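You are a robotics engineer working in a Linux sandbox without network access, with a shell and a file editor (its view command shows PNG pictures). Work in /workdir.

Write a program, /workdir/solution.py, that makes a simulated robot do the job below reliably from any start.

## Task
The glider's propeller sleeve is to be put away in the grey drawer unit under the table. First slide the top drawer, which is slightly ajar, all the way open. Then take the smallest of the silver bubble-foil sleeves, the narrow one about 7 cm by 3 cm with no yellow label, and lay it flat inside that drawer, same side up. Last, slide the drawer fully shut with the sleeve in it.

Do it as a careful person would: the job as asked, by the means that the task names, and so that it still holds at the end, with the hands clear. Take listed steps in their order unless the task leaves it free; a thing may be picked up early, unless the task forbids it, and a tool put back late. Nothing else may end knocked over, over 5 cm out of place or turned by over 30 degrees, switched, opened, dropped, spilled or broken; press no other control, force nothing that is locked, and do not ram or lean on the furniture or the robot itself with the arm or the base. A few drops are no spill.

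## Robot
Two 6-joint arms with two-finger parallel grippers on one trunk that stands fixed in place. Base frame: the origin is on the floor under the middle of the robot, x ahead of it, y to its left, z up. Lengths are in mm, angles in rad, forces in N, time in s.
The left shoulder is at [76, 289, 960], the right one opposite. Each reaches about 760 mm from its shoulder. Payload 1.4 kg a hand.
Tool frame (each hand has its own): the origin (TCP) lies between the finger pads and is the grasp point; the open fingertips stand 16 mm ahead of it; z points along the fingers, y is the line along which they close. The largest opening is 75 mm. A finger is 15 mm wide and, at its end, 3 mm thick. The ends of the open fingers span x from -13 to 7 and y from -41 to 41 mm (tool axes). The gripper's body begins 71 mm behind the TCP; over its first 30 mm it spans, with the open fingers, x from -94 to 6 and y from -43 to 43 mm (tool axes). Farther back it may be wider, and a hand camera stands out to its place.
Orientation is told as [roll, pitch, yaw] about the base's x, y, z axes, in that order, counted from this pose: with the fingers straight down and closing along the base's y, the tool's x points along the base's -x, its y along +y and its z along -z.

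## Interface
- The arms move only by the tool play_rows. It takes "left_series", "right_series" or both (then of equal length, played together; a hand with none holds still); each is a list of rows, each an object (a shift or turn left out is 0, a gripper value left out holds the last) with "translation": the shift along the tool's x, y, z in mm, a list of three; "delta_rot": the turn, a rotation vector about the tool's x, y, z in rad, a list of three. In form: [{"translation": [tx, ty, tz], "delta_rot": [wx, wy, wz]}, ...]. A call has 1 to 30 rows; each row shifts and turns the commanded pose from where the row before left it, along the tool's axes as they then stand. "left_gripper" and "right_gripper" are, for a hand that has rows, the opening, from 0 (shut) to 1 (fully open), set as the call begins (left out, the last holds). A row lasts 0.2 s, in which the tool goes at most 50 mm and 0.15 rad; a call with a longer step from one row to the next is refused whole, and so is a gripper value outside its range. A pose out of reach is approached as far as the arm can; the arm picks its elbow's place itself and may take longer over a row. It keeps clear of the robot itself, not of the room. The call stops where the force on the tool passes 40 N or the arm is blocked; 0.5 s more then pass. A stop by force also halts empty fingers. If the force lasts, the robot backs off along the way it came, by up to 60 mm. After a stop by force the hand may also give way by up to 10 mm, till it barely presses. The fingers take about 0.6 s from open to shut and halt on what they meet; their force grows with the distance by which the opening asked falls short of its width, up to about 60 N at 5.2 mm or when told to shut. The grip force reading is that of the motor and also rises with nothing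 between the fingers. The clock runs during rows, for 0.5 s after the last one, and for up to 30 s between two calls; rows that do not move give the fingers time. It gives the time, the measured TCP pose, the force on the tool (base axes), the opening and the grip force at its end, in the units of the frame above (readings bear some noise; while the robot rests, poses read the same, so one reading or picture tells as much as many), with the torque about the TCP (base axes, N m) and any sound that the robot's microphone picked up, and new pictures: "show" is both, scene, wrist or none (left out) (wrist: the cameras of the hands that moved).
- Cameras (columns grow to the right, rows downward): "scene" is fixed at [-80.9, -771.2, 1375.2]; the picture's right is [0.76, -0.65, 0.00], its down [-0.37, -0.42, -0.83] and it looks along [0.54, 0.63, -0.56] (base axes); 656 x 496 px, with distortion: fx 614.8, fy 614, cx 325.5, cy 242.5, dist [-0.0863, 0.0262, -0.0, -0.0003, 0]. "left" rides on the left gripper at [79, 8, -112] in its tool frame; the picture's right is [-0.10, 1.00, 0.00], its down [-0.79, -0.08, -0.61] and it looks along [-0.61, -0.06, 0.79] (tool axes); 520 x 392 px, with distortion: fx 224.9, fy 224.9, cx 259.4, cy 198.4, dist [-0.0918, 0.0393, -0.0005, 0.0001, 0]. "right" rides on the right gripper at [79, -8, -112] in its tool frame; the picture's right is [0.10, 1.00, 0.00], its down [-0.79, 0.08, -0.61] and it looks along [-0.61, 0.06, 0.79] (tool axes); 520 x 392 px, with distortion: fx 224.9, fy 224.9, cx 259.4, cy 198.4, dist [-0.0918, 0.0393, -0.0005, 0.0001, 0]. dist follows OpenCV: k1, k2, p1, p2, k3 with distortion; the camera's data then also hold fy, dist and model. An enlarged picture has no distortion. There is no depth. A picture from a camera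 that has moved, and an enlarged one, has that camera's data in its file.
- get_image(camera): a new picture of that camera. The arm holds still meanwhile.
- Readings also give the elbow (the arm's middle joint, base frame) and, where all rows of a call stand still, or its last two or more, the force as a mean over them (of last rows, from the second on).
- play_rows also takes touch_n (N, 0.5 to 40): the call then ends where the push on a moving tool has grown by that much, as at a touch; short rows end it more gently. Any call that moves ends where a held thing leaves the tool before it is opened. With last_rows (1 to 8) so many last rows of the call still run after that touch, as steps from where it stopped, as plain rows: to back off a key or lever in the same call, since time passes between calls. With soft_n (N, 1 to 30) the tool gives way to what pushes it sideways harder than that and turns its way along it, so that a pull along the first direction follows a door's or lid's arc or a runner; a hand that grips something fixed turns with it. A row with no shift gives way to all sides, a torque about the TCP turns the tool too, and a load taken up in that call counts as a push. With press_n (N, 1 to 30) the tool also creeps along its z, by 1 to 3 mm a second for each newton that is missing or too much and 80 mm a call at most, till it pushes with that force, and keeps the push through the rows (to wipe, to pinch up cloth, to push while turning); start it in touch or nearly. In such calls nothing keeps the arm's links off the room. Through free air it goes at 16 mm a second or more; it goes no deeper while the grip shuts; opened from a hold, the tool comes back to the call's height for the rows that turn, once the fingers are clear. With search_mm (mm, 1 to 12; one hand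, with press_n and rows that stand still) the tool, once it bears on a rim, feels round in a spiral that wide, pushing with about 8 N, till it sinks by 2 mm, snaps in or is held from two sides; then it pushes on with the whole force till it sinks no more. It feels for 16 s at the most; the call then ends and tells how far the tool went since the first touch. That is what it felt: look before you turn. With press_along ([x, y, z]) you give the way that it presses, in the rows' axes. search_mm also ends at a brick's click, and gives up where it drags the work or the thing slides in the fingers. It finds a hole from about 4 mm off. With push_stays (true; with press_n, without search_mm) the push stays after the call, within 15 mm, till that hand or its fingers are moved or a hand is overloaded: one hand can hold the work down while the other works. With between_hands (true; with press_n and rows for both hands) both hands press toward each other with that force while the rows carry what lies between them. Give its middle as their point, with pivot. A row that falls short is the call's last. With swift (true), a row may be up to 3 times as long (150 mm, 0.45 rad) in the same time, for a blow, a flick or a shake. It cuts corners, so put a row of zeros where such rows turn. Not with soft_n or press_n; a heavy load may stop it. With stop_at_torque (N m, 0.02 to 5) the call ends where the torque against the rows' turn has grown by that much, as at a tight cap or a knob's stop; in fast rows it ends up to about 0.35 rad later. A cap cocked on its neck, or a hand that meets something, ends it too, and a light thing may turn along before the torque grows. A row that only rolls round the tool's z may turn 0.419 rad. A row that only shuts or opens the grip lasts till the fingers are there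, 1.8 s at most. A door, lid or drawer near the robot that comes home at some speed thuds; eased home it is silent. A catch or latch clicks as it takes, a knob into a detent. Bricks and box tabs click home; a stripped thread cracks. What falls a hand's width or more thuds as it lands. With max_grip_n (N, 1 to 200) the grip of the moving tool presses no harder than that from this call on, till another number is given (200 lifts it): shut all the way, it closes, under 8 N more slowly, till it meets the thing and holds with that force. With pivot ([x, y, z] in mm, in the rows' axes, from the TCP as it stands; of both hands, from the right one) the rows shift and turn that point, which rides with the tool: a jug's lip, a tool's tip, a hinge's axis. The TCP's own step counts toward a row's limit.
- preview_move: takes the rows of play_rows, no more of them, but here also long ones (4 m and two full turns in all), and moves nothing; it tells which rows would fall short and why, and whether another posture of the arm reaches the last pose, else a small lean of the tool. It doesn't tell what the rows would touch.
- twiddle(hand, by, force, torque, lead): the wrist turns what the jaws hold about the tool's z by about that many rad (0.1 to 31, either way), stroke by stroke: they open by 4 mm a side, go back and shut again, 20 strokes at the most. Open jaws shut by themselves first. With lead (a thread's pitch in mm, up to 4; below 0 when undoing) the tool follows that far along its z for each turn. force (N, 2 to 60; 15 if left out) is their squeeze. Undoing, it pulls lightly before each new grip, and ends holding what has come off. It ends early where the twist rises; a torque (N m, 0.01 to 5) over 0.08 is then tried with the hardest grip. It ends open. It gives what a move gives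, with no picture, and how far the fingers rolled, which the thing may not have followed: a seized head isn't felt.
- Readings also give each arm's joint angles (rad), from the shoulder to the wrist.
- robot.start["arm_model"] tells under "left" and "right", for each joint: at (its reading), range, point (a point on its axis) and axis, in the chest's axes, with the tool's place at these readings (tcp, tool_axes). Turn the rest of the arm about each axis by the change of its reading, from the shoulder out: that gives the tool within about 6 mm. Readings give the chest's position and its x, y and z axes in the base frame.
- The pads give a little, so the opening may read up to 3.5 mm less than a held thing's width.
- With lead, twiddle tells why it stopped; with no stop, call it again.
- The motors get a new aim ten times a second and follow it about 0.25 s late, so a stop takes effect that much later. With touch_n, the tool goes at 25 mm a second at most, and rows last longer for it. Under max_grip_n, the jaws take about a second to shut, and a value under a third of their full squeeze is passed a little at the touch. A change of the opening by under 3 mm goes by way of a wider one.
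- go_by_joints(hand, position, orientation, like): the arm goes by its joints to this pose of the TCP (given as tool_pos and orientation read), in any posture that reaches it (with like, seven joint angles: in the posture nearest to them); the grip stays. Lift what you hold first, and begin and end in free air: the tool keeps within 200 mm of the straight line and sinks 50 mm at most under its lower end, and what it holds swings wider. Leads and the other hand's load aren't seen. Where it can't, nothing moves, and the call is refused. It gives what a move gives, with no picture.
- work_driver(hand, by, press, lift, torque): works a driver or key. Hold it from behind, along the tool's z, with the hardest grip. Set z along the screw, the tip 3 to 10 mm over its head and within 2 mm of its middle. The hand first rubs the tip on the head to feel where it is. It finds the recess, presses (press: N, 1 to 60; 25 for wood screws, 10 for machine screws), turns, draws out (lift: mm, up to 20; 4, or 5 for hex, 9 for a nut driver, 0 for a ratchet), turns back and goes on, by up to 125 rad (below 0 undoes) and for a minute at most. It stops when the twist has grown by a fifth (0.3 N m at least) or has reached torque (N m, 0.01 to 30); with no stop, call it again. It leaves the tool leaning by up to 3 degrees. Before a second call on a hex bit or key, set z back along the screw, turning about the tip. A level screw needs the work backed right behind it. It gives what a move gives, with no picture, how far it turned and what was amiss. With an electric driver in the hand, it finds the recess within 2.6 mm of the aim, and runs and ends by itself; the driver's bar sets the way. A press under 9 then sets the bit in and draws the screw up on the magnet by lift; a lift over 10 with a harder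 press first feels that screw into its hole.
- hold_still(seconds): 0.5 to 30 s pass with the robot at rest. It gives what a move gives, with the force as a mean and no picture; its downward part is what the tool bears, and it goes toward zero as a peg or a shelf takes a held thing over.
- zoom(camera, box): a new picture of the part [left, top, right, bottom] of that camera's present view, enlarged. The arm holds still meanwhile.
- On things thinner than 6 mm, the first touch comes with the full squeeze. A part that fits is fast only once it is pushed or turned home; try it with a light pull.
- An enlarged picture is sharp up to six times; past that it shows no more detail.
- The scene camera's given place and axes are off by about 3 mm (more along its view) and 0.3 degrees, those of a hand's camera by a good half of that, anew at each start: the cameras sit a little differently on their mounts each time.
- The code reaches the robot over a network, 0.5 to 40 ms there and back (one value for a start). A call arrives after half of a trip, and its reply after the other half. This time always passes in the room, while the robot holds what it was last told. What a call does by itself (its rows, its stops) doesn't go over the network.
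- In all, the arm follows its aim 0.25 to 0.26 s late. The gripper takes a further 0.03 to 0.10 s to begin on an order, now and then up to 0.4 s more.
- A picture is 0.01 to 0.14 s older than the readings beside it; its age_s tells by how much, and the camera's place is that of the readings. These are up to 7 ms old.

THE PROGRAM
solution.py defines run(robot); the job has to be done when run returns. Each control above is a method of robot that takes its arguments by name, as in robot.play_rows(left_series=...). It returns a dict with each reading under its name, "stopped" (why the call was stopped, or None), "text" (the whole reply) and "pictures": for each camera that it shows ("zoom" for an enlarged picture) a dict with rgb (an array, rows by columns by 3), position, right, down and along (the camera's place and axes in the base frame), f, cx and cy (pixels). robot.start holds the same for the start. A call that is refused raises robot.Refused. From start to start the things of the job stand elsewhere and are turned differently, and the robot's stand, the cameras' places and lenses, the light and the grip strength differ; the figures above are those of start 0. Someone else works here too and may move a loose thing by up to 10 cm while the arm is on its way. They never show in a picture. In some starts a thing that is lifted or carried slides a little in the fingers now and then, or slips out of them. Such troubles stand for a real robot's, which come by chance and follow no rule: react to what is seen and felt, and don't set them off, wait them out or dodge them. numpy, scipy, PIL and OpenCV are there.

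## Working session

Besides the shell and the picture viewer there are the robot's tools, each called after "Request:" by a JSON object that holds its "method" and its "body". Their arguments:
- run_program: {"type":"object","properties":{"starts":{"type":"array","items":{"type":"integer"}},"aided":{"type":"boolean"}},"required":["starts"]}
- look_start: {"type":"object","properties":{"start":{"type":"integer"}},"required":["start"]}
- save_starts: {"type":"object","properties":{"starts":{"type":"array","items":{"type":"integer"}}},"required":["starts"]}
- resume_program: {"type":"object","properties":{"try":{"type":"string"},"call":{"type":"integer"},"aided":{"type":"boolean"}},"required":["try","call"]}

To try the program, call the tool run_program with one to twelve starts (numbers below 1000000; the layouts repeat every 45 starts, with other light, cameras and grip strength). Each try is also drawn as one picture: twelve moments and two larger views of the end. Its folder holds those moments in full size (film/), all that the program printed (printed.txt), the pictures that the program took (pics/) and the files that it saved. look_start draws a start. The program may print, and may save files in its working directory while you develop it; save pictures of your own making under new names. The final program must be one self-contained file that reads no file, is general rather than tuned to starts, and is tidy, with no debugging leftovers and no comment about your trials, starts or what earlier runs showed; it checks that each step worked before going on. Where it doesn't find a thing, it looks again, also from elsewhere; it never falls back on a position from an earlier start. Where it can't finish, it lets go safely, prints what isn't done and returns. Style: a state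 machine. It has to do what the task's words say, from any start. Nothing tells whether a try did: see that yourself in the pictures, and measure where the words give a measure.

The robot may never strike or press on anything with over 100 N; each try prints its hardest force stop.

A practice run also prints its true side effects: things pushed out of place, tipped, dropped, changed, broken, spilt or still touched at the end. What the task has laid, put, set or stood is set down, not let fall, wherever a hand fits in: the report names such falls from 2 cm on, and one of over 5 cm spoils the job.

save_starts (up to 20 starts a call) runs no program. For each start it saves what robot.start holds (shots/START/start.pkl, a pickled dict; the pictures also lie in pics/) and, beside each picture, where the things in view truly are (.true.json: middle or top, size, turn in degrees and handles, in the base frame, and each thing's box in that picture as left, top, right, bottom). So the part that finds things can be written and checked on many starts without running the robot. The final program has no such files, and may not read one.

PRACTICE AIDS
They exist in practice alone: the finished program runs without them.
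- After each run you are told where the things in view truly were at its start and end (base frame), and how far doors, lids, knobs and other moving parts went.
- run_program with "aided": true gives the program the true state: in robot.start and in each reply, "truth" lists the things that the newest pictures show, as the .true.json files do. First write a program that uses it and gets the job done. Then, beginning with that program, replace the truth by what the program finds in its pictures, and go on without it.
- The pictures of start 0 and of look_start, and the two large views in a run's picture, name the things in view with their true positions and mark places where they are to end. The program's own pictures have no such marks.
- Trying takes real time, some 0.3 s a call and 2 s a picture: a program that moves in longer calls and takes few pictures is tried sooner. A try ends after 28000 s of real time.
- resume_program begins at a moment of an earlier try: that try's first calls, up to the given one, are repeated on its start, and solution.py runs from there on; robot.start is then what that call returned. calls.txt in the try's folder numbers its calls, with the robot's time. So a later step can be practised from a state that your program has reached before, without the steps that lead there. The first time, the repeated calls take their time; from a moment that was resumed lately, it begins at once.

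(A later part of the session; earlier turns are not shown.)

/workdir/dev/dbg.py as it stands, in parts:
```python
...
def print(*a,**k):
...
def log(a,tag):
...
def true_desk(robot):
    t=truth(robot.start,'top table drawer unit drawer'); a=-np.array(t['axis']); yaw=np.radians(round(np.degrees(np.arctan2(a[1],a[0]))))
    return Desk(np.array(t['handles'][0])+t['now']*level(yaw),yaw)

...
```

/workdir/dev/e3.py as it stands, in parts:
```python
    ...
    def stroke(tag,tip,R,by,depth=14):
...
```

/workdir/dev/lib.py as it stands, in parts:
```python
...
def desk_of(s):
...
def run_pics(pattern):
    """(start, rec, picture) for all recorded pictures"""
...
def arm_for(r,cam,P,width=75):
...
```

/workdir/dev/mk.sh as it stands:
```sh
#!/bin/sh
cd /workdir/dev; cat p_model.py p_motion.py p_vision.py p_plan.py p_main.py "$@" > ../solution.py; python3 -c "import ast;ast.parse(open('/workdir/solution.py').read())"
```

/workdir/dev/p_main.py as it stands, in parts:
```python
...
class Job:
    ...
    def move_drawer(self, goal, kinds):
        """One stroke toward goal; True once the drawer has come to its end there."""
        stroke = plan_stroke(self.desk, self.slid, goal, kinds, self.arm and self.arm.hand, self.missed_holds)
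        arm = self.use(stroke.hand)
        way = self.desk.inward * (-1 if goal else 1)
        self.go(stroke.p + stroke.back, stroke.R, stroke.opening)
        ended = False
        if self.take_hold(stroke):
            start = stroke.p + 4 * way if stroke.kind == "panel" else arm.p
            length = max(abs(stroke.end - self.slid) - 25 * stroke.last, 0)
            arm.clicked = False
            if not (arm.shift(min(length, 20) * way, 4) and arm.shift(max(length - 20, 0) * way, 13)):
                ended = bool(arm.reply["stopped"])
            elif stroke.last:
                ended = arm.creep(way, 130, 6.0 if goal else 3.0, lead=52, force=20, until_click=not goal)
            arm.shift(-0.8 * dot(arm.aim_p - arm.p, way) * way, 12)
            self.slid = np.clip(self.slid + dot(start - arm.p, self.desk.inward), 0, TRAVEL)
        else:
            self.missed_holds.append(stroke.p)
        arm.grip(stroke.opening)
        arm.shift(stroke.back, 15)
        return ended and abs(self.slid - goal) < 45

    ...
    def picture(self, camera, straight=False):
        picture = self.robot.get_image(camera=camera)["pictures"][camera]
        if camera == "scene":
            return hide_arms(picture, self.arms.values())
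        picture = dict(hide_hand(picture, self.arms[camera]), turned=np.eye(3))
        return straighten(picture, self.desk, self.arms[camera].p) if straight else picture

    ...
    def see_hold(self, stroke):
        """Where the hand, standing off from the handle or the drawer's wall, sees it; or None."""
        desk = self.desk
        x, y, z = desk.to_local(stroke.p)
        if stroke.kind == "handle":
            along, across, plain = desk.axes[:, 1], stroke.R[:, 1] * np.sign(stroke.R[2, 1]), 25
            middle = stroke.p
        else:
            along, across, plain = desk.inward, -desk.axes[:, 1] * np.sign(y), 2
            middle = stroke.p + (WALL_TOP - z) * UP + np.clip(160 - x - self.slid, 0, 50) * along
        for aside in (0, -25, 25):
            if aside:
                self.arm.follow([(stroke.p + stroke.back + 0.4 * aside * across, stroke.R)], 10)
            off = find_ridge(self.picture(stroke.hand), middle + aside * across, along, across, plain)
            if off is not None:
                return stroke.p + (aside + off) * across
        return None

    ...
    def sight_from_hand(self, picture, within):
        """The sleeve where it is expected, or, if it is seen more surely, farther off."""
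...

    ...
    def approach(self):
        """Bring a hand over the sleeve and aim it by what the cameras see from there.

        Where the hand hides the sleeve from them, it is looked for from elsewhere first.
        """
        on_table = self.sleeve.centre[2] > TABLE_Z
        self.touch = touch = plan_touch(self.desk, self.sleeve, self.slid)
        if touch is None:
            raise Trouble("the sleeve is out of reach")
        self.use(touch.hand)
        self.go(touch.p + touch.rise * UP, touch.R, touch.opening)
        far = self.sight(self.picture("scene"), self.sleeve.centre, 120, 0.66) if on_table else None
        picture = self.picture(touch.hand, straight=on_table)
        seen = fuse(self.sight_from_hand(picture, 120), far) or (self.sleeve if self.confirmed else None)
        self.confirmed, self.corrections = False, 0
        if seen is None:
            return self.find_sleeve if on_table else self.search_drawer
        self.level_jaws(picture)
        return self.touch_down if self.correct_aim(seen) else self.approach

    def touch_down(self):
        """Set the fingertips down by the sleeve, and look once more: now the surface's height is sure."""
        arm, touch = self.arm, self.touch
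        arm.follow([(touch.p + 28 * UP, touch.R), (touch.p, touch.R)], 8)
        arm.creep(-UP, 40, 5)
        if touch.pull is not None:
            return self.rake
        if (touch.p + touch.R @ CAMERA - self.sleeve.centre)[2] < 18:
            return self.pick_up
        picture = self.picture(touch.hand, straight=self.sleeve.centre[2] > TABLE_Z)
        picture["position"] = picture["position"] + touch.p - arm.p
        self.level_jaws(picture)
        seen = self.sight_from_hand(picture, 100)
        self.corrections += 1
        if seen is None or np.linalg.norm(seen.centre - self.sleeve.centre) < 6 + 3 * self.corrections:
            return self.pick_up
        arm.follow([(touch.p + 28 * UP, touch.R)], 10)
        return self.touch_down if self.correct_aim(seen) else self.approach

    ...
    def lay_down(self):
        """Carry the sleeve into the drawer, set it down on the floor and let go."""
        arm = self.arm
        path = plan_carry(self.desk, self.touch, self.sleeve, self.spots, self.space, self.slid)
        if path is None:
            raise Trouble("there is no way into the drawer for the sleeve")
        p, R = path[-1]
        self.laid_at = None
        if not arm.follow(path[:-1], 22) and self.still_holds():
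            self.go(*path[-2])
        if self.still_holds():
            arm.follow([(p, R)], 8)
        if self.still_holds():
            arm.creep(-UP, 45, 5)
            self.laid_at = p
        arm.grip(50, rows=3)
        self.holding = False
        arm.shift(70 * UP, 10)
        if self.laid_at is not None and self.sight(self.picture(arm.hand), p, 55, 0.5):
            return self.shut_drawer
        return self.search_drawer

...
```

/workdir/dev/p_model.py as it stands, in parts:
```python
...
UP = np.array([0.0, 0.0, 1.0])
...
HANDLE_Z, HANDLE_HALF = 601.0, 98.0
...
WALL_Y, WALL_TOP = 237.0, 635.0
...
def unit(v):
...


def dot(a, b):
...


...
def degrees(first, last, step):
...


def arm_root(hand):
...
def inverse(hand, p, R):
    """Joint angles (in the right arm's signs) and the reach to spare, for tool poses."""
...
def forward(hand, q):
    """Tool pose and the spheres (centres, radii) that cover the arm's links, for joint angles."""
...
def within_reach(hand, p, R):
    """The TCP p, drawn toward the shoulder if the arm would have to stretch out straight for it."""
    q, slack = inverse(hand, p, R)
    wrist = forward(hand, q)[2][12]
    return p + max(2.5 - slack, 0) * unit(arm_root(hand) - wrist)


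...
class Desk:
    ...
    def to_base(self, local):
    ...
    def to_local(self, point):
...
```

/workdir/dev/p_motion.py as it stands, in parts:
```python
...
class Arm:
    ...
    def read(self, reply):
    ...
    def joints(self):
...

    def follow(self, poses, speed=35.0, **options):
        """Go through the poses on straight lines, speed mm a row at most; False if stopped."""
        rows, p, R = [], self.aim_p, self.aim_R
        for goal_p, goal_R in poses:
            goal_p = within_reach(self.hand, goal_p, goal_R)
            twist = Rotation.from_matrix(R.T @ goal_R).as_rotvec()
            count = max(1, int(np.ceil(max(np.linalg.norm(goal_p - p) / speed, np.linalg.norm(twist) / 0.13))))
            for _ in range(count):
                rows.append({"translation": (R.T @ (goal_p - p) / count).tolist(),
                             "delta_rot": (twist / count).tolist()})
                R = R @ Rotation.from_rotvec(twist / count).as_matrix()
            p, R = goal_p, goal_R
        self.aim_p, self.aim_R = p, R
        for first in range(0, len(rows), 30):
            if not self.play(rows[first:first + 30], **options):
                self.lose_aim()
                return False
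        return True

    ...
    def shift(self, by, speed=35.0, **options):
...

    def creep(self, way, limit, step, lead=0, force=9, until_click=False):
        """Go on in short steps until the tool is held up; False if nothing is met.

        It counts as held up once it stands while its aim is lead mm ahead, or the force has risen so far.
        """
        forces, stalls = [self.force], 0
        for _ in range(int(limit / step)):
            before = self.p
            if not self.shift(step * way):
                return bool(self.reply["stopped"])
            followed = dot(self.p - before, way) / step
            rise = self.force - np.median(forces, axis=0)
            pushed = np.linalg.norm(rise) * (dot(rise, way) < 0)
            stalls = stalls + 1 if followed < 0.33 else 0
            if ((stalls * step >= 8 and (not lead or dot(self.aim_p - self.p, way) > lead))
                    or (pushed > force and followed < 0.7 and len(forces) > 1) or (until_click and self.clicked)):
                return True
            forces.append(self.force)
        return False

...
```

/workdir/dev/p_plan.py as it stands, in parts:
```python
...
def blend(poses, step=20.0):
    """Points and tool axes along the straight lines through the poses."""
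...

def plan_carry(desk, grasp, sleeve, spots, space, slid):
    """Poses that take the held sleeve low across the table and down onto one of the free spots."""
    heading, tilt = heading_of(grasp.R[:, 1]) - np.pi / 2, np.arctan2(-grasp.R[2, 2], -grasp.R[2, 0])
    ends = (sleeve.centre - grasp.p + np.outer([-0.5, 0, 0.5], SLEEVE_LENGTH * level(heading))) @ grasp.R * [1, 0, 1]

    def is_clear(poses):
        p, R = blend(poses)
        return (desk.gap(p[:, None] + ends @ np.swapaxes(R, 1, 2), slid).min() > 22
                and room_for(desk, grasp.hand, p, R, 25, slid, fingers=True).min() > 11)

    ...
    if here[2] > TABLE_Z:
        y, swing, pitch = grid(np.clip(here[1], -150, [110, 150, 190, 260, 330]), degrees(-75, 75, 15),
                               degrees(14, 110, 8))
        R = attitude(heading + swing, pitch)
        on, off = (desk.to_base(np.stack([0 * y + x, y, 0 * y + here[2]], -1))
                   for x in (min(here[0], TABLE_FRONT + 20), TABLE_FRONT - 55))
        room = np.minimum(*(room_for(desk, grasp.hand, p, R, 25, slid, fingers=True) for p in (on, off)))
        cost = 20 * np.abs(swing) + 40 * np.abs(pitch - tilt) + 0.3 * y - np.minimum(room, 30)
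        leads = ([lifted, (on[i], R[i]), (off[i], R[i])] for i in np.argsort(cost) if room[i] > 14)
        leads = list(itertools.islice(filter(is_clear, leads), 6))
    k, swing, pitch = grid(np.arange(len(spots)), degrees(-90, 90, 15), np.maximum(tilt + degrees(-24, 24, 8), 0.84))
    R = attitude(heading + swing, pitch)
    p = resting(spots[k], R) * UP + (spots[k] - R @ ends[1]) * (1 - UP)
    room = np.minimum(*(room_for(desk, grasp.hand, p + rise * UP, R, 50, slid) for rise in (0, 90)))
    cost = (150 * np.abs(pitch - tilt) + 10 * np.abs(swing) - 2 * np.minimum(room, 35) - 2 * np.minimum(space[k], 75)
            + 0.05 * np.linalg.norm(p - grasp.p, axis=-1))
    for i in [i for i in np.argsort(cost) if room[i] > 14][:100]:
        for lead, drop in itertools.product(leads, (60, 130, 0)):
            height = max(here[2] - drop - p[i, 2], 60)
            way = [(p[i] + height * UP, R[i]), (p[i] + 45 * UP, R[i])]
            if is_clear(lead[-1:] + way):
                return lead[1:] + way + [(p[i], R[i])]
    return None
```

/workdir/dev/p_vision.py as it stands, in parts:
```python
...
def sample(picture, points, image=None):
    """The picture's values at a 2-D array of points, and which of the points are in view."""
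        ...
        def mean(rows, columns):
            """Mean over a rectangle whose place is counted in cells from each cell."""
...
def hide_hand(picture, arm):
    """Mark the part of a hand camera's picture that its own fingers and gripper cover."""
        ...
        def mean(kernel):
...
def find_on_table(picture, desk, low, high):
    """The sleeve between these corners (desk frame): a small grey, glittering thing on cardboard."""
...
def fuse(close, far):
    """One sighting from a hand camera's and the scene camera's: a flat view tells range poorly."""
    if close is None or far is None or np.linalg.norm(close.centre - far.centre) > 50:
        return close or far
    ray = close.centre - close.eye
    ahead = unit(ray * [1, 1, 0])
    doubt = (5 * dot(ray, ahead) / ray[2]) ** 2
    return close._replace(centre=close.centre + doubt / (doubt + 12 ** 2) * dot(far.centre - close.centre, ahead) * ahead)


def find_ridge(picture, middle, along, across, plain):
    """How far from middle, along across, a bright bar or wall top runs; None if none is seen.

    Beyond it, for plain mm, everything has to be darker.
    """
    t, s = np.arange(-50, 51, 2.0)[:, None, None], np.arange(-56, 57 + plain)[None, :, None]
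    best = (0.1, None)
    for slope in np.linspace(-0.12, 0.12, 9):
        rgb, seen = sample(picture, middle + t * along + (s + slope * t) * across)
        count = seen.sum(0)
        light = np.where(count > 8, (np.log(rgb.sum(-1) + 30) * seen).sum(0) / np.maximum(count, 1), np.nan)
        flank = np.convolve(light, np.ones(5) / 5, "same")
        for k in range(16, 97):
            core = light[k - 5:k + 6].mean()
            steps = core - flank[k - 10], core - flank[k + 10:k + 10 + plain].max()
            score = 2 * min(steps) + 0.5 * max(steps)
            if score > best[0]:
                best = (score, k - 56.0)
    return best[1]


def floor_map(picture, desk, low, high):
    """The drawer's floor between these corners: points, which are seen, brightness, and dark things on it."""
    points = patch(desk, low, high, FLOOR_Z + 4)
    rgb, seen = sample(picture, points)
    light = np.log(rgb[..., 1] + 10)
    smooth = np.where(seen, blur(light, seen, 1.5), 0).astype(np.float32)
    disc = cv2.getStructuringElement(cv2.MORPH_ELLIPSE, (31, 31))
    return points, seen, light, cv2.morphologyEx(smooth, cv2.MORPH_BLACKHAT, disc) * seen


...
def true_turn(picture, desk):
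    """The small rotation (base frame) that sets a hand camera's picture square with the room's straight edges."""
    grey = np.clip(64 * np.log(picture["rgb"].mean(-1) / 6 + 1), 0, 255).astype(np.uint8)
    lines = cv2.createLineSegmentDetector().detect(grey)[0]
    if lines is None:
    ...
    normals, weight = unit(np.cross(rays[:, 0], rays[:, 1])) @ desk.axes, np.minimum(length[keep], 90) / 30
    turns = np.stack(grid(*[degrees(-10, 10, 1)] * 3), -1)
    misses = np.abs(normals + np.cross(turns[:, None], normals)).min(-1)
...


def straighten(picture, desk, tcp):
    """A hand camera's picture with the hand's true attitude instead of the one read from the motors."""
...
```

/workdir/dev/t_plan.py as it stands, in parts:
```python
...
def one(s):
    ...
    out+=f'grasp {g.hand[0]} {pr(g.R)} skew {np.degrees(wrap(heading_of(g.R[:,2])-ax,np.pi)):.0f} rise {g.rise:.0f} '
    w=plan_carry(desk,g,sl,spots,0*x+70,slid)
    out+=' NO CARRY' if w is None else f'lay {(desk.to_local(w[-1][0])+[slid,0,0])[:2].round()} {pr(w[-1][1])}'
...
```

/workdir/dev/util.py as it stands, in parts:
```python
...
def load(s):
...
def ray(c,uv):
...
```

View /tmp/a.png

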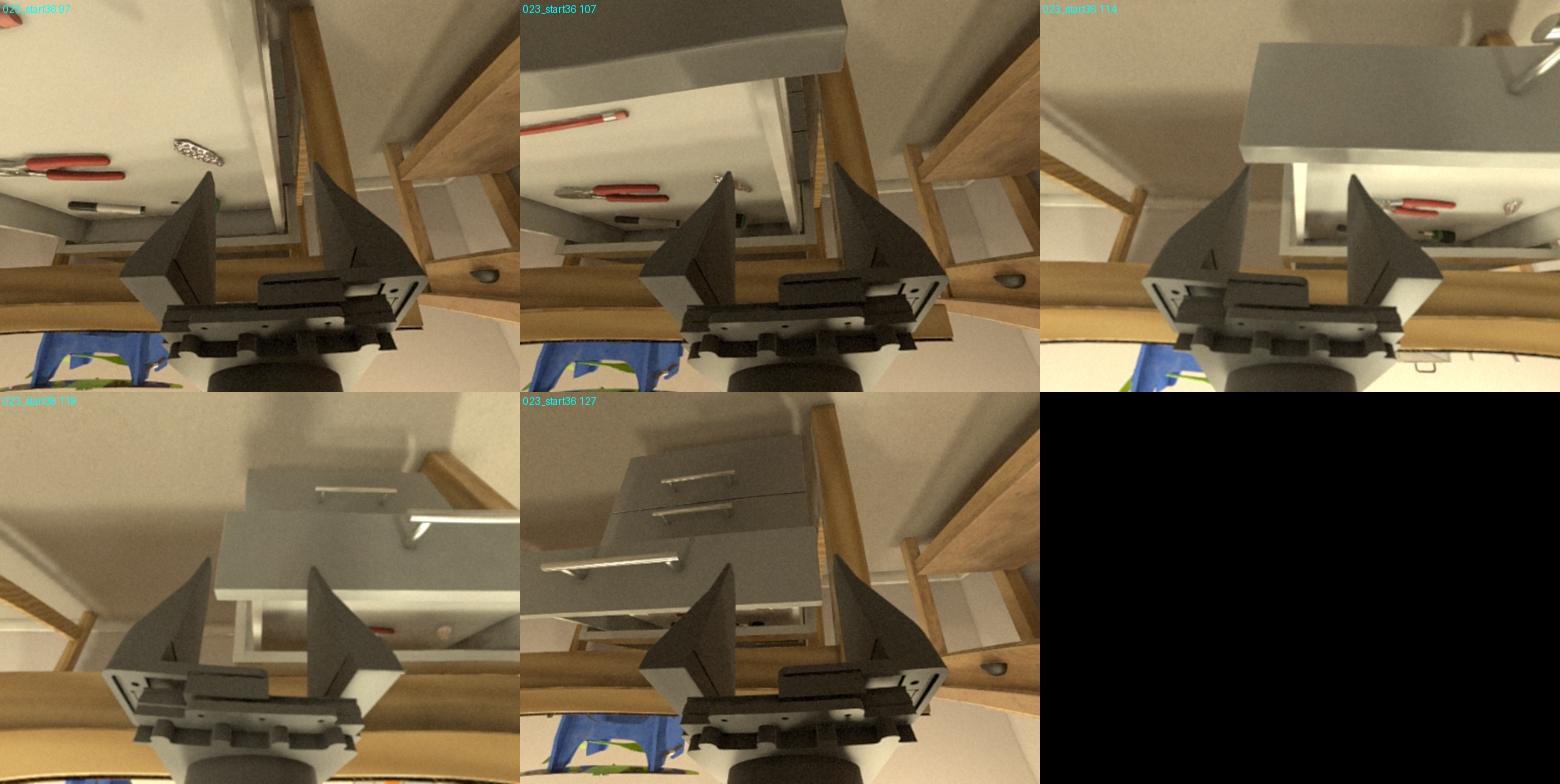

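```bash
cd /workdir/dev; cat > t_lever.py <<'E'
from lib import *
np.set_printoptions(precision=1,suppress=True,linewidth=200)
Ls=(0,60,110,166,240); E=[]
for s,r,c,P,fn in itertools.chain(run_pics('019*'),run_pics('02*')):
    if c=='scene' or r['tag'] not in ('approach','rake'): continue
    t=r['truth'].get('padded propeller sleeve')
    if not t or t['tilt']>10 or t['centre'][2]<800: continue
    desk=desk_of(s)[0]; A=arm_for(r,c,P); P=hide_hand(P,A)
    T=true_turn(P,desk); w=Rotation.from_matrix(T).as_rotvec()
    cen=np.array(t['centre']); l=desk.to_local(cen); out=[]; e=[]
    for L in Ls:
        piv=A.p-L*A.R[:,2]-44*A.R[:,0]*min(L/166,1)
        Q=dict(P,position=piv+T@(P['position']-piv),**{k:T@P[k] for k in ('right','down','along')})
        b=find_on_table(Q,desk,l-70,l+70)
        out.append('None' if b is None else f'{b.score:.2f} {np.linalg.norm((b.centre-cen)[:2]):3.0f}'); e.append(np.nan if b is None or b.score<0.45 else np.linalg.norm((b.centre-cen)[:2]))
    E.append(e)
    if not np.isnan(e).all(): print(s,r['n'],c[0],f'p{np.degrees(np.arcsin(-A.R[2,2])):.0f} r{np.degrees(np.arctan2(A.R[2,1],-A.R[2,0])):.0f}',np.degrees(w@A.R),' | '.join(out))
E=np.array(E); print(np.nanmean(E[~np.isnan(E).any(1)],0))
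E
python3 t_lever.py | tail -32
cat > t_hold2.py <<'E'
from lib import *
src=open('p_vision.py').read(); a=src.index('def find_ridge'); b=src.index('def floor_map')
out=[]
for s,r,c,P,fn in run_pics('0*'):
    if not r['tag'].startswith('hold'): continue
    desk=desk_of(s)[0]; A=arm_for(r,c,P); P=hide_hand(P,A); d=r['truth'].get('top table drawer unit drawer')
    if not d: continue
    slid=d['now']; p=A.p+70*A.R[:,2]; x,y,z=desk.to_local(p)
    if r['tag']=='hold_handle':
        along, across, plain = desk.axes[:, 1], A.R[:, 1] * np.sign(A.R[2, 1]), 25; middle=desk.to_base([-slid,y,HANDLE_Z])
    else:
        if x+slid<85: continue
        along, across, plain = desk.inward, -desk.axes[:, 1] * np.sign(y), 2
        middle=desk.to_base([x+np.clip(160-x-slid,0,50),np.sign(y)*WALL_Y,WALL_TOP])
    out.append((f"{fn.split('/')[3]} {r['n']} {r['tag'][5]}",P,middle,along,across,plain))
pickle.dump(out,open('/tmp/holds.pkl','wb')); print(len(out))
E
python3 t_hold2.py
```

```text
20 68 l p15 r0 [-0.4  3.1  2.2] 0.53  91 | 0.54  72 | 0.57  32 | 0.70  22 | 0.85  11
20 83 l p15 r0 [-0.5  3.2  2.1] 0.51  95 | 0.52  77 | 0.55  31 | 0.67  24 | 0.85  11
20 93 l p14 r0 [-0.3  5.   2.5] 0.00  95 | 0.10  73 | 0.30  72 | 0.42  65 | 0.50  87
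20 108 l p15 r1 [-0.3  3.5  2.2] 0.42  59 | 0.51  95 | 0.52  77 | 0.58  25 | 0.81  13
20 113 l p15 r0 [-0.3  4.2  2.5] 0.00  97 | 0.15  72 | 0.32  75 | 0.42  68 | 0.48  98
20 118 l p14 r0 [-0.4  4.2  2.5] 0.00  99 | 0.22  72 | 0.38  72 | 0.43  59 | 0.47  88
36 68 l p40 r75 [-1.2 -1.3  1.2] 0.78   1 | 0.79   3 | 0.80   6 | 0.81   8 | 0.82  11
36 78 l p41 r75 [-1.  -1.7  1.4] 0.76   5 | 0.77   4 | 0.78   4 | 0.78   5 | 0.79   7
36 81 l p46 r-1 [1.5 0.3 0.3] 0.85   4 | 0.85   5 | 0.85   6 | 0.85   7 | 0.85   7
41 68 l p45 r1 [-3.8 -4.1  5.1] 0.67  23 | 0.72  22 | 0.77  20 | 0.82  22 | 0.88  27
41 83 l p45 r1 [-3.7 -2.7  5.4] 0.70  27 | 0.74  20 | 0.78  17 | 0.81  19 | 0.85  24
41 86 l p39 r-90 [ 4.2 -2.3  4.1] 0.78  10 | 0.80   5 | 0.83   4 | 0.85  10 | 0.88  20
41 89 l p33 r75 [-4.9  0.1  3.8] 0.64  22 | 0.69  19 | 0.73  21 | 0.77  25 | 0.81  32
41 101 l p34 r75 [-5.   0.6  4.2] 0.68  35 | 0.74  25 | 0.78  22 | 0.82  20 | 0.85  24
41 104 l p39 r-90 [ 4.4 -2.1  4.2] 0.78   7 | 0.81   1 | 0.83   4 | 0.86  10 | 0.89  21
41 108 l p39 r89 [-4.5  1.5  3.8] 0.73  19 | 0.77  21 | 0.80  23 | 0.82  28 | 0.84  33
41 111 l p34 r75 [-4.9  0.3  3.9] 0.66  24 | 0.70  23 | 0.74  24 | 0.78  30 | 0.80  36
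41 124 l p34 r75 [-5.1  0.5  3.9] 0.61  23 | 0.65  22 | 0.70  19 | 0.75  21 | 0.78  26
41 129 l p49 r-2 [ 2.5 -4.4 -0.1] 0.69  16 | 0.73   8 | 0.76   3 | 0.79   7 | 0.83  17
41 143 l p53 r-1 [ 2.5 -4.1  0.7] 0.72   6 | 0.74   5 | 0.76  11 | 0.79  17 | 0.81  27
41 146 l p46 r0 [-4.1 -0.9  5.9] 0.80  13 | 0.81  13 | 0.82  17 | 0.83  22 | 0.84  27
41 159 l p46 r-1 [-4.2 -0.9  5.8] 0.86  12 | 0.87  15 | 0.88  19 | 0.89  25 | 0.90  31
6 49 r p14 r-0 [ 1.1 -1.6  3.4] 0.52  25 | 0.54  30 | 0.57  34 | 0.60  37 | 0.65  45
6 54 r p14 r-0 [ 1.2 -1.2  3.2] 0.58  22 | 0.60  25 | 0.62  29 | 0.65  31 | 0.69  37
36 66 l p40 r75 [-1.1 -1.6  1. ] 0.79   1 | 0.80   3 | 0.80   6 | 0.81   8 | 0.82  12
36 76 l p40 r75 [-0.6 -2.5  1.1] 0.77   5 | 0.78   2 | 0.78   1 | 0.79   4 | 0.79   9
36 79 l p46 r0 [1.3 0.3 0.4] 0.85   4 | 0.85   5 | 0.85   6 | 0.85   5 | 0.85   6
41 65 l p47 r-1 [-5.  -6.5  5.8] 0.45  43 | 0.50  36 | 0.56  29 | 0.62  26 | 0.71  28
41 70 l p46 r0 [-4.5 -5.7  5.5] 0.58  43 | 0.64  35 | 0.70  32 | 0.76  31 | 0.84  30
6 45 r p14 r0 [ 1.3 -1.1  3.1] 0.42  28 | 0.44  31 | 0.46  35 | 0.47  37 | 0.50  42
6 50 r p15 r-0 [ 1.3 -1.6  3.4] 0.41  29 | 0.43  34 | 0.45  39 | 0.47  42 | 0.51  49
[17.9 15.6 13.3 14.1 16.1]
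57
```

```bash
cd /workdir/dev; cat > /tmp/q.py <<'E'
import sys; sys.path.insert(0,'/workdir/dev')
from lib import *
H=pickle.load(open('/tmp/holds.pkl','rb'))
def ridge2(picture, middle, along, across, plain):
    t, s = np.arange(-50, 51, 2.0)[:, None, None], np.arange(-56, 57 + plain)[None, :, None]
    best = (0.1, None)
    for slope in np.linspace(-0.12, 0.12, 9):
        rgb, seen = sample(picture, middle + t * along + (s + slope * t) * across)
        count = seen.sum(0)
        light = np.where(count > 8, (np.log(rgb[...,2] + 10) * seen).sum(0) / np.maximum(count, 1), np.nan)
        flank = np.convolve(light, np.ones(5) / 5, "same")
        for k in range(16, 97):
            core = light[k - 5:k + 6].mean()
            steps = core - flank[k - 10], core - flank[k + 10:k + 10 + plain].max()
            score = (2 * min(steps) + 0.5 * max(steps)) if plain>2 else steps[0]+0.5*min(steps[1],0.2)+min(core-np.nanmax(light)+0.3,0)
            if score > best[0]:
                best = (score, k - 56.0)
    return best
for n,P,m,a,c,pl in H:
    if pl==2 or abs((find_ridge(P,m,a,c,pl) or 99)-(ridge2(P,m,a,c,pl)[1] or 99))>1: print(n,find_ridge(P,m,a,c,pl),'%.2f %s'%ridge2(P,m,a,c,pl))
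E
python3 /tmp/q.py
```

```text
013_start2 15 w 3.0 0.90 3.0
013_start2 41 w 4.0 0.99 3.0
013_start32 23 w 0.0 0.53 -21.0
013_start32 32 w -1.0 0.68 -1.0
013_start32 87 w 0.0 0.91 1.0
013_start6 16 w 7.0 1.22 5.0
019_start36 14 w 4.0 0.55 4.0
019_start36 23 w 1.0 0.77 1.0
019_start36 52 w 0.0 0.78 0.0
019_start6 16 w 7.0 1.13 4.0
019_start9 14 w -4.0 0.56 -6.0
019_start9 23 w 1.0 1.05 -2.0
019_start9 52 w -5.0 0.97 -6.0
019_start9 89 w -16.0 1.27 8.0
022_start2 15 w 3.0 0.91 3.0
022_start2 44 w 4.0 1.05 3.0
022_start20 16 w -34.0 1.11 1.0
022_start36 14 w 4.0 0.53 4.0
022_start36 23 w 1.0 0.95 1.0
022_start36 52 w -1.0 0.82 -1.0
022_start36 100 w -8.0 1.14 -10.0
022_start41 14 w 0.0 0.47 0.0
022_start41 23 w -1.0 1.06 -1.0
022_start41 52 w -3.0 0.98 -3.0
022_start6 18 w 7.0 1.15 4.0
023_start20 17 w -31.0 1.14 1.0
023_start36 25 w 5.0 0.65 5.0
023_start36 35 w 1.0 1.00 0.0
023_start36 97 w -8.0 1.20 -9.0
023_start36 107 w -38.0 1.14 -7.0
023_start36 114 w 6.0 0.83 6.0
023_start41 25 w 0.0 0.70 0.0
023_start41 35 w -1.0 1.05 -1.0
023_start6 17 w 7.0 1.14 4.0
```

```bash
cd /workdir/dev; python3 - <<'E'
def sub(f,a,b):
    s=open(f).read(); assert s.count(a)==1,(f,a,s.count(a)); open(f,'w').write(s.replace(a,b))
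s=open('p_vision.py').read(); a=s.index('def find_ridge'); b=s.index('def floor_map')
s=s[:a]+'''def find_ridge(picture, middle, along, across, is_bar):
    """How far from middle, along across, the bright handle bar or wall top runs; None if none is seen.

    The bar is darker on both sides; the wall only on its outer side, the one against across.
    """
    t, s = np.arange(-50, 51, 2.0)[:, None, None], np.arange(-56, 82)[None, :, None]
    best = (0.1, None)
    for slope in np.linspace(-0.12, 0.12, 9):
        rgb, seen = sample(picture, middle + t * along + (s + slope * t) * across)
        count = seen.sum(0)
        light = np.where(count > 8, (np.log(rgb[..., 2] + 10) * seen).sum(0) / np.maximum(count, 1), np.nan)
        flank = np.convolve(light, np.ones(5) / 5, "same")
        for k in range(16, 97):
            core = light[k - 5:k + 6].mean()
            if is_bar:
                steps = core - flank[k - 10], core - flank[k + 10:k + 35].max()
                score = 2 * min(steps) + 0.5 * max(steps)
            else:
                score = core - flank[k - 10] + 0.5 * min(core - flank[k + 10], 0.2) - 0.012 * abs(k - 56)
            if score > best[0]:
                best = (score, k - 56.0)
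    return best[1]


'''+s[b:]
a=s.index('def straighten')
s=s[:a]+'''def straighten(picture, desk, arm):
    """A hand camera's picture with the hand's true attitude, and the height that goes with it."""
    rotation = true_turn(picture, desk)
    axes = {name: rotation @ picture[name] for name in ("right", "down", "along")}
    tcp = arm.p + UP * ((rotation - np.eye(3)) @ arm.R @ [30, 0, 110])
    return dict(picture, position=tcp + rotation @ (picture["position"] - arm.p), tcp=tcp, turned=rotation, **axes)
'''
s=s.replace("doubt = (5 * dot(ray, ahead) / ray[2]) ** 2\n    return close._replace(centre=close.centre + doubt / (doubt + 12 ** 2) * dot(far.centre - close.centre, ahead) * ahead)",
"doubt = (0.7 * dot(ray, ahead) / ray[2]) ** 2\n    return close._replace(centre=close.centre + doubt / (doubt + 1) * dot(far.centre - close.centre, ahead) * ahead)")
s=s.replace("degrees(-10, 10, 1)] * 3","degrees(-11, 11, 1)] * 3")
open('p_vision.py','w').write(s)

sub('p_model.py','''    """The TCP p, drawn toward the shoulder if the arm would have to stretch out straight for it."""
    q, slack = inverse(hand, p, R)
    wrist = forward(hand, q)[2][12]
    return p + max(2.5 - slack, 0) * unit(arm_root(hand) - wrist)''','''    """TCPs, drawn toward the shoulder where the arm would have to stretch out straight for them."""
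    q, slack = inverse(hand, p, R)
    wrist = forward(hand, q)[2][..., 12, :]
    return p + np.maximum(2.5 - slack, 0)[..., None] * unit(arm_root(hand) - wrist)''')

s=open('p_motion.py').read(); a=s.index('    def follow('); b=s.index('        for first in range(0, len(rows), 30)')
s=s[:a]+'''    def follow(self, poses, speed=35.0, **options):
        """Go through the poses on straight lines, speed mm a row at most; False if stopped."""
        rows = []
        for goal_p, goal_R in poses:
            start_p, start_R = self.aim_p, self.aim_R
            twist = Rotation.from_matrix(start_R.T @ goal_R).as_rotvec()
            swing = np.abs(inverse(self.hand, within_reach(self.hand, goal_p, goal_R), goal_R)[0] - self.joints()).max()
            count = int(max(np.linalg.norm(goal_p - start_p) / speed, np.linalg.norm(twist) / 0.13,
                            min(swing, 1.5) / (0.02 + 0.003 * speed)) + 0.999) or 1
            for share in np.arange(1, count + 1) / count:
                R = start_R @ Rotation.from_rotvec(share * twist).as_matrix()
                p = within_reach(self.hand, start_p + share * (goal_p - start_p), R)
                rows.append({"translation": (self.aim_R.T @ (p - self.aim_p)).tolist(),
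                             "delta_rot": (twist / count).tolist()})
                self.aim_p, self.aim_R = p, R
'''+s[b:]
s=s.replace('''    def creep(self, way, limit, step, lead=0, force=9, until_click=False):''','''    def creep(self, way, limit, step, lead=13, until_click=False):''')
s=s.replace("or the force has risen so far.","or the force has risen by 20 N.")
s=s.replace('''            if ((stalls * step >= 8 and (not lead or dot(self.aim_p - self.p, way) > lead))
                    or (pushed > force and''','''            if ((stalls * step >= 8 and dot(self.aim_p - self.p, way) > lead)
                    or (pushed > 20 and''')
s=s.replace("if not self.shift(step * way):","if not self.shift(step * way, 12):")
open('p_motion.py','w').write(s)

sub('p_plan.py','''        p, R = blend(poses)
        return (desk''','''        p, R = blend(poses)
        p = within_reach(grasp.hand, p, R)
        return (desk''')
sub('p_plan.py',"def plan_carry(desk, grasp, sleeve, spots, space, slid):","def plan_carry(desk, grasp, sleeve, spots, space, slid, margin):")
sub('p_plan.py',"slid).min() > 22\n","slid).min() > 2 * margin\n")
sub('p_plan.py',"fingers=True).min() > 11)","fingers=True).min() > margin)")
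sub('p_plan.py',"for i in np.argsort(cost) if room[i] > 14)","for i in np.argsort(cost) if room[i] > margin + 3)")
sub('p_plan.py',"for i in np.argsort(cost) if room[i] > 14][:100]","for i in np.argsort(cost) if room[i] > margin + 3][:100]")

sub('p_main.py',"lead=52, force=20, ","lead=52, ")
sub('p_main.py',"""        picture = dict(hide_hand(picture, self.arms[camera]), turned=np.eye(3))
        return straighten(picture, self.desk, self.arms[camera].p) if straight else picture""","""        arm = self.arms[camera]
        picture = dict(hide_hand(picture, arm), tcp=arm.p, turned=np.eye(3))
        return straighten(picture, self.desk, arm) if straight else picture""")
sub('p_main.py',"""            along, across, plain = desk.axes[:, 1], stroke.R[:, 1] * np.sign(stroke.R[2, 1]), 25
""","""            along, across = desk.axes[:, 1], stroke.R[:, 1] * np.sign(stroke.R[2, 1])
""")
sub('p_main.py',"along, across, plain = desk.inward, -desk.axes[:, 1] * np.sign(y), 2","along, across = desk.inward, -desk.axes[:, 1] * np.sign(y)")
sub('p_main.py',"along, across, plain)","along, across, stroke.kind == \"handle\")")
sub('p_main.py',"""        seen = fuse(self.sight_from_hand(picture, 120), far) or (self.sleeve if self.confirmed else None)
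""","""        close = self.sight_from_hand(picture, 120)
        seen = fuse(close, far or (self.sleeve if close or self.confirmed else None))
""")
sub('p_main.py','picture["position"] + touch.p - arm.p','picture["position"] + touch.p - picture["tcp"]')
sub('p_main.py',"""        if seen is None or np.linalg.norm(seen.centre - self.sleeve.centre) < 6 + 3 * self.corrections:
            return self.pick_up
""","""        miss = seen.centre - self.sleeve.centre if seen else np.zeros(3)
        if np.hypot(dot(miss, touch.R[:, 1]), 0.4 * np.linalg.norm(miss)) < 6 + 3 * self.corrections:
            return self.pick_up
""")
sub('p_main.py',"""        path = plan_carry(self.desk, self.touch, self.sleeve, self.spots, self.space, self.slid)
""","""        paths = (plan_carry(self.desk, self.touch, self.sleeve, self.spots, self.space, self.slid, margin)
                 for margin in (11, 7, 3))
        path = next(filter(None, paths), None)
""")
sub('t_plan.py',"0*x+70,slid)","0*x+70,slid,11)")
E
python3 - <<'E'
import sys; sys.path.insert(0,'/workdir/dev')
from lib import *
H=pickle.load(open('/tmp/holds.pkl','rb'))
print([(n[-1],find_ridge(P,m,a,c,pl>2)) for n,P,m,a,c,pl in H])
E
```

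```text
[('h', 5.0), ('h', -2.0), ('w', 3.0), ('w', 2.0), ('h', -1.0), ('h', 3.0), ('h', 2.0), ('w', 0.0), ('w', 0.0), ('w', 1.0), ('h', -2.0), ('w', 5.0), ('h', 12.0), ('h', 7.0), ('w', 3.0), ('w', 1.0), ('w', 0.0), ('h', -3.0), ('w', 4.0), ('h', -3.0), ('w', -5.0), ('w', -2.0), ('w', -5.0), ('w', 8.0), ('h', 4.0), ('h', -3.0), ('w', 3.0), ('w', 2.0), ('h', -2.0), ('w', 1.0), ('h', 7.0), ('w', 4.0), ('w', 1.0), ('w', -1.0), ('w', -10.0), ('h', 1.0), ('w', 0.0), ('w', -1.0), ('w', -3.0), ('h', -3.0), ('w', 4.0), ('h', -2.0), ('w', 1.0), ('h', 3.0), ('h', 7.0), ('h', 5.0), ('w', 5.0), ('w', 0.0), ('w', -9.0), ('w', -7.0), ('w', 5.0), ('h', 1.0), ('h', -2.0), ('w', 0.0), ('w', -1.0), ('h', -4.0), ('w', 4.0)]
```

```bash
cd /workdir/dev; python3 t_plan.py | grep -i "no\|loop"; ./mk.sh dbg.py aid.py
```

```text
(no output)
```

Request:
{"method": "run_program", "body": {"starts": [41,36,1,4,5,8,15,21], "aided": true}}

```text
start 41: the program ran to its end; ended at 142 s after 95 calls; force stops 0; side effects: prop sleeve was dropped, not set down; padded propeller sleeve was let fall 6 cm into its place; picture: runs/024_start41/film.png
truly, at the start (base frame, mm): top table drawer unit drawer middle [787.0, -90.0, 588.0], slid to 40.0 (shut 0.0, open 445.0); padded propeller sleeve middle [680.0, 166.0, 804.0], turned -97.0 degrees
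truly, at the end (base frame, mm): top table drawer unit drawer middle [382.0, -90.0, 588.0], slid to 445.0 (shut 0.0, open 445.0); padded propeller sleeve middle [687.0, 182.0, 804.0], turned -35.0 degrees; top table drawer unit drawer inside top [443.0, -90.0, 578.0], turned -90.0 degrees; vice screw bar middle [80.0, 655.0, 896.0], turned to -0.0 degrees (shut 0.0, open 200.0); vice jaw middle [80.0, 730.0, 920.0], slid to -0.0 (shut 0.0, open 80.0)
truly, parts that move: top table drawer unit drawer slides from 0 (shut) to 445 (open) mm: 40 at the start, 39.7 to 445 on the way, 445 at the end; vice jaw slides from 0 (shut) to 80 (open) mm: -0 at the start, -0 to -0 on the way, -0 at the end; vice screw bar turns from 0 (shut) to 200 (open) degrees: -0 at the start, -0 to -0 on the way, -0 at the end; second table drawer unit drawer slides from 0 (shut) to 445 (open) mm: 0 at the start, 0 to 0 on the way, 0 at the end; calibrate button slides from 0 (shut) to 2 (open) mm: -0 at the start, -0 to -0 on the way, -0 at the end; third table drawer unit drawer slides from 0 (shut) to 445 (open) mm: 0 at the start, 0 to 0 on the way, 0 at the end; throttle stick turns from -28 (shut) to 28 (open) degrees: -28 at the start, -28 to -28 on the way, -28 at the end; aileron stick turns from -28 (shut) to 28 (open) degrees: -0 at the start, -0 to -0 on the way, -0 at the end
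Stopped: the sleeve is out of reach. Not done: lay the sleeve in the drawer; shut the drawer.
! surv open4 insp find appr touc pick lay_ [STOP stopped in row 1 (left hand): the held t] sear appr3 sear appr

start 36: the program ran to its end; ended at 214 s after 140 calls; force stops 0; side effects: none; picture: runs/024_start36/film.png
truly, at the start (base frame, mm): top table drawer unit drawer middle [787.0, -90.0, 588.0], slid to 40.0 (shut 0.0, open 445.0); padded propeller sleeve middle [717.0, 113.0, 804.0], turned 35.0 degrees
truly, at the end (base frame, mm): top table drawer unit drawer middle [827.0, -90.0, 588.0], slid to 0.0 (shut 0.0, open 445.0); padded propeller sleeve middle [869.0, 60.0, 583.0], turned 13.0 degrees
truly, parts that move: top table drawer unit drawer slides from 0 (shut) to 445 (open) mm: 40 at the start, 0 to 445 on the way, 0 at the end; second table drawer unit drawer slides from 0 (shut) to 445 (open) mm: 0 at the start, 0 to 0 on the way, 0 at the end; third table drawer unit drawer slides from 0 (shut) to 445 (open) mm: 0 at the start, 0 to 0 on the way, 0 at the end; calibrate button slides from 0 (shut) to 2 (open) mm: -0 at the start, -0 to -0 on the way, -0 at the end; aileron stick turns from -28 (shut) to 28 (open) degrees: -0 at the start, -0 to -0 on the way, -0 at the end; transmitter power switch slides from 0 (shut) to 12 (open) mm: 0 at the start, 0 to 0 on the way, 0 at the end; throttle stick turns from -28 (shut) to 28 (open) degrees: -28 at the start, -28 to -28 on the way, -28 at the end; flap switch turns from -18 (shut) to 18 (open) degrees: -18 at the start, -18 to -18 on the way, -18 at the end
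! surv open4 insp find appr touc rake appr touc pick lay_ shut4 <click> fini

start 1: the program ran to its end; ended at 172 s after 90 calls; force stops 0; side effects: none; picture: runs/024_start1/film.png
truly, at the start (base frame, mm): top table drawer unit drawer middle [635.0, -337.0, 588.0], slid to 40.0 (shut 0.0, open 445.0); padded propeller sleeve middle [723.0, -150.0, 804.0], turned 118.0 degrees
truly, at the end (base frame, mm): top table drawer unit drawer middle [663.0, -366.0, 588.0], slid to 0.0 (shut 0.0, open 445.0); padded propeller sleeve middle [809.0, -345.0, 583.0], turned 122.0 degrees
truly, parts that move: top table drawer unit drawer slides from 0 (shut) to 445 (open) mm: 40 at the start, 0 to 445 on the way, 0 at the end; second table drawer unit drawer slides from 0 (shut) to 445 (open) mm: 0 at the start, 0 to 0 on the way, 0 at the end; third table drawer unit drawer slides from 0 (shut) to 445 (open) mm: 0 at the start, 0 to 0 on the way, 0 at the end; calibrate button slides from 0 (shut) to 2 (open) mm: -0 at the start, -0 to -0 on the way, -0 at the end; aileron stick turns from -28 (shut) to 28 (open) degrees: -0 at the start, -0 to -0 on the way, -0 at the end; transmitter power switch slides from 0 (shut) to 12 (open) mm: 0 at the start, 0 to 0 on the way, 0 at the end; throttle stick turns from -28 (shut) to 28 (open) degrees: -28 at the start, -28 to -28 on the way, -28 at the end; flap switch turns from -18 (shut) to 18 (open) degrees: -18 at the start, -18 to -18 on the way, -18 at the end
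! surv open2 insp find appr touc rake appr touc pick lay_ shut2 <click> fini

start 4: the program ran to its end; ended at 296 s after 162 calls; force stops 2, the hardest at 40 N; side effects: none; picture: runs/024_start4/film.png
truly, at the start (base frame, mm): top table drawer unit drawer middle [634.0, -337.0, 588.0], slid to 40.0 (shut 0.0, open 445.0); padded propeller sleeve middle [744.0, 49.0, 804.0], turned -45.0 degrees
truly, at the end (base frame, mm): top table drawer unit drawer middle [663.0, -366.0, 588.0], slid to 0.0 (shut 0.0, open 445.0); padded propeller sleeve middle [825.0, -336.0, 583.0], turned -38.0 degrees
truly, parts that move: top table drawer unit drawer slides from 0 (shut) to 445 (open) mm: 40 at the start, 0 to 445 on the way, 0 at the end; second table drawer unit drawer slides from 0 (shut) to 445 (open) mm: 0 at the start, 0 to 0 on the way, 0 at the end; third table drawer unit drawer slides from 0 (shut) to 445 (open) mm: 0 at the start, 0 to 0 on the way, 0 at the end; calibrate button slides from 0 (shut) to 2 (open) mm: -0 at the start, -0 to -0 on the way, -0 at the end; throttle stick turns from -28 (shut) to 28 (open) degrees: -28 at the start, -28 to -28 on the way, -28 at the end; transmitter power switch slides from 0 (shut) to 12 (open) mm: 0 at the start, 0 to 0 on the way, 0 at the end; aileron stick turns from -28 (shut) to 28 (open) degrees: -0 at the start, -0 to -0 on the way, -0 at the end; rate switch turns from -18 (shut) to 18 (open) degrees: -18 at the start, -18 to -18 on the way, -18 at the end
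! surv open2 insp find appr touc rake appr2 find appr find appr touc rake appr find appr2 touc rake appr2 touc [STOP stopped in row 3 (right hand): the force] [STOP stopped in row 5 (right hand): the force] appr touc2 pick lay_ shut2 <click> fini [short]

start 5: the program ran to its end; ended at 184 s after 118 calls; force stops 0; side effects: none; picture: runs/024_start5/film.png
truly, at the start (base frame, mm): top table drawer unit drawer middle [787.0, -90.0, 588.0], slid to 40.0 (shut 0.0, open 445.0); padded propeller sleeve middle [684.0, 229.0, 804.0], turned -64.0 degrees
truly, at the end (base frame, mm): top table drawer unit drawer middle [827.0, -90.0, 588.0], slid to 0.0 (shut 0.0, open 445.0); padded propeller sleeve middle [892.0, 19.0, 583.0], turned -46.0 degrees; vice screw bar middle [80.0, 655.0, 896.0], turned to -0.0 degrees (shut 0.0, open 200.0); vice jaw middle [80.0, 730.0, 920.0], slid to -0.0 (shut 0.0, open 80.0)
truly, parts that move: top table drawer unit drawer slides from 0 (shut) to 445 (open) mm: 40 at the start, 0 to 445 on the way, 0 at the end; vice screw bar turns from 0 (shut) to 200 (open) degrees: -0 at the start, -0 to -0 on the way, -0 at the end; vice jaw slides from 0 (shut) to 80 (open) mm: -0 at the start, -0 to -0 on the way, -0 at the end; second table drawer unit drawer slides from 0 (shut) to 445 (open) mm: 0 at the start, 0 to 0 on the way, 0 at the end; third table drawer unit drawer slides from 0 (shut) to 445 (open) mm: 0 at the start, 0 to 0 on the way, 0 at the end; calibrate button slides from 0 (shut) to 2 (open) mm: -0 at the start, -0 to -0 on the way, -0 at the end; throttle stick turns from -28 (shut) to 28 (open) degrees: -28 at the start, -28 to -28 on the way, -28 at the end; transmitter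 power switch slides from 0 (shut) to 12 (open) mm: 0 at the start, 0 to 0 on the way, 0 at the end
! surv open4 insp find appr touc pick lay_ shut [short] shut2 <click> fini

start 8: the program ran to its end; ended at 188 s after 124 calls; force stops 0; side effects: none; picture: runs/024_start8/film.png
truly, at the start (base frame, mm): top table drawer unit drawer middle [837.0, -140.0, 588.0], slid to 40.0 (shut 0.0, open 445.0); padded propeller sleeve middle [704.0, 101.0, 804.0], turned 86.0 degrees
truly, at the end (base frame, mm): top table drawer unit drawer middle [877.0, -140.0, 588.0], slid to 0.0 (shut 0.0, open 445.0); padded propeller sleeve middle [889.0, 3.0, 583.0], turned -177.0 degrees; vice jaw middle [130.0, 680.0, 920.0], slid to -0.0 (shut 0.0, open 80.0)
truly, parts that move: top table drawer unit drawer slides from 0 (shut) to 445 (open) mm: 40 at the start, 0 to 445 on the way, 0 at the end; vice screw bar turns from 0 (shut) to 200 (open) degrees: -0 at the start, -0 to -0 on the way, -0 at the end; vice jaw slides from 0 (shut) to 80 (open) mm: -0 at the start, -0 to -0 on the way, -0 at the end; second table drawer unit drawer slides from 0 (shut) to 445 (open) mm: 0 at the start, 0 to 0 on the way, 0 at the end; third table drawer unit drawer slides from 0 (shut) to 445 (open) mm: 0 at the start, 0 to 0 on the way, 0 at the end; calibrate button slides from 0 (shut) to 2 (open) mm: -0 at the start, -0 to -0 on the way, -0 at the end; aileron stick turns from -28 (shut) to 28 (open) degrees: -0 at the start, -0 to -0 on the way, -0 at the end; throttle stick turns from -28 (shut) to 28 (open) degrees: -28 at the start, -28 to -28 on the way, -28 at the end
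solution.py:1309: RuntimeWarning: invalid value encountered in arcsin
  _pr=lambda R:f'head {np.degrees(heading_of(R[:,2])):.0f} pitch {np.degrees(np.arcsin(-R[2,2])):.0f} roll {np.degrees(np.arctan2(R[2,1],-R[2,0])):.0f}'
! surv open2 [short]2 open insp find [short] appr touc rake appr touc pick lay_ shut2 <click> fini [short]

start 15: the program ran to its end; ended at 203 s after 122 calls; force stops 0; side effects: none; picture: runs/024_start15/film.png
truly, at the start (base frame, mm): top table drawer unit drawer middle [887.0, -190.0, 588.0], slid to 40.0 (shut 0.0, open 445.0); padded propeller sleeve middle [767.0, 171.0, 804.0], turned -50.0 degrees
truly, at the end (base frame, mm): top table drawer unit drawer middle [927.0, -190.0, 588.0], slid to 0.0 (shut 0.0, open 445.0); padded propeller sleeve middle [964.0, -37.0, 583.0], turned 3.0 degrees; vice jaw middle [180.0, 630.0, 920.0], slid to -0.0 (shut 0.0, open 80.0)
truly, parts that move: top table drawer unit drawer slides from 0 (shut) to 445 (open) mm: 40 at the start, 0 to 445 on the way, 0 at the end; vice screw bar turns from 0 (shut) to 200 (open) degrees: -0 at the start, -0 to -0 on the way, -0 at the end; vice jaw slides from 0 (shut) to 80 (open) mm: -0 at the start, -0 to -0 on the way, -0 at the end; second table drawer unit drawer slides from 0 (shut) to 445 (open) mm: 0 at the start, 0 to 0 on the way, 0 at the end; third table drawer unit drawer slides from 0 (shut) to 445 (open) mm: 0 at the start, 0 to 0 on the way, 0 at the end; calibrate button slides from 0 (shut) to 2 (open) mm: -0 at the start, -0 to -0 on the way, -0 at the end; throttle stick turns from -28 (shut) to 28 (open) degrees: -28 at the start, -28 to -28 on the way, -28 at the end; transmitter power switch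 slides from 0 (shut) to 12 (open) mm: 0 at the start, 0 to 0 on the way, 0 at the end
! surv open2 insp find appr touc rake appr touc rake appr touc rake appr touc pick lay_ shut2 <click> fini

start 21: the program ran to its end; ended at 191 s after 127 calls; force stops 0; side effects: none; picture: runs/024_start21/film.png
truly, at the start (base frame, mm): top table drawer unit drawer middle [787.0, -90.0, 588.0], slid to 40.0 (shut 0.0, open 445.0); padded propeller sleeve middle [698.0, 188.0, 804.0], turned -98.0 degrees
truly, at the end (base frame, mm): top table drawer unit drawer middle [827.0, -90.0, 588.0], slid to 0.0 (shut 0.0, open 445.0); padded propeller sleeve middle [874.0, 18.0, 583.0], turned -42.0 degrees
truly, parts that move: top table drawer unit drawer slides from 0 (shut) to 445 (open) mm: 40 at the start, 0 to 445 on the way, 0 at the end; second table drawer unit drawer slides from 0 (shut) to 445 (open) mm: 0 at the start, 0 to 0 on the way, 0 at the end; third table drawer unit drawer slides from 0 (shut) to 445 (open) mm: 0 at the start, 0 to 0 on the way, 0 at the end; calibrate button slides from 0 (shut) to 2 (open) mm: -0 at the start, -0 to -0 on the way, -0 at the end; throttle stick turns from -28 (shut) to 28 (open) degrees: -28 at the start, -28 to -28 on the way, -28 at the end; transmitter power switch slides from 0 (shut) to 12 (open) mm: 0 at the start, 0 to 0 on the way, 0 at the end; aileron stick turns from -28 (shut) to 28 (open) degrees: -0 at the start, -0 to -0 on the way, -0 at the end; rate switch turns from -18 (shut) to 18 (open) degrees: -18 at the start, -18 to -18 on the way, -18 at the end
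! surv open3 [short] open insp find appr touc pick lay_ shut4 <click> fini
```

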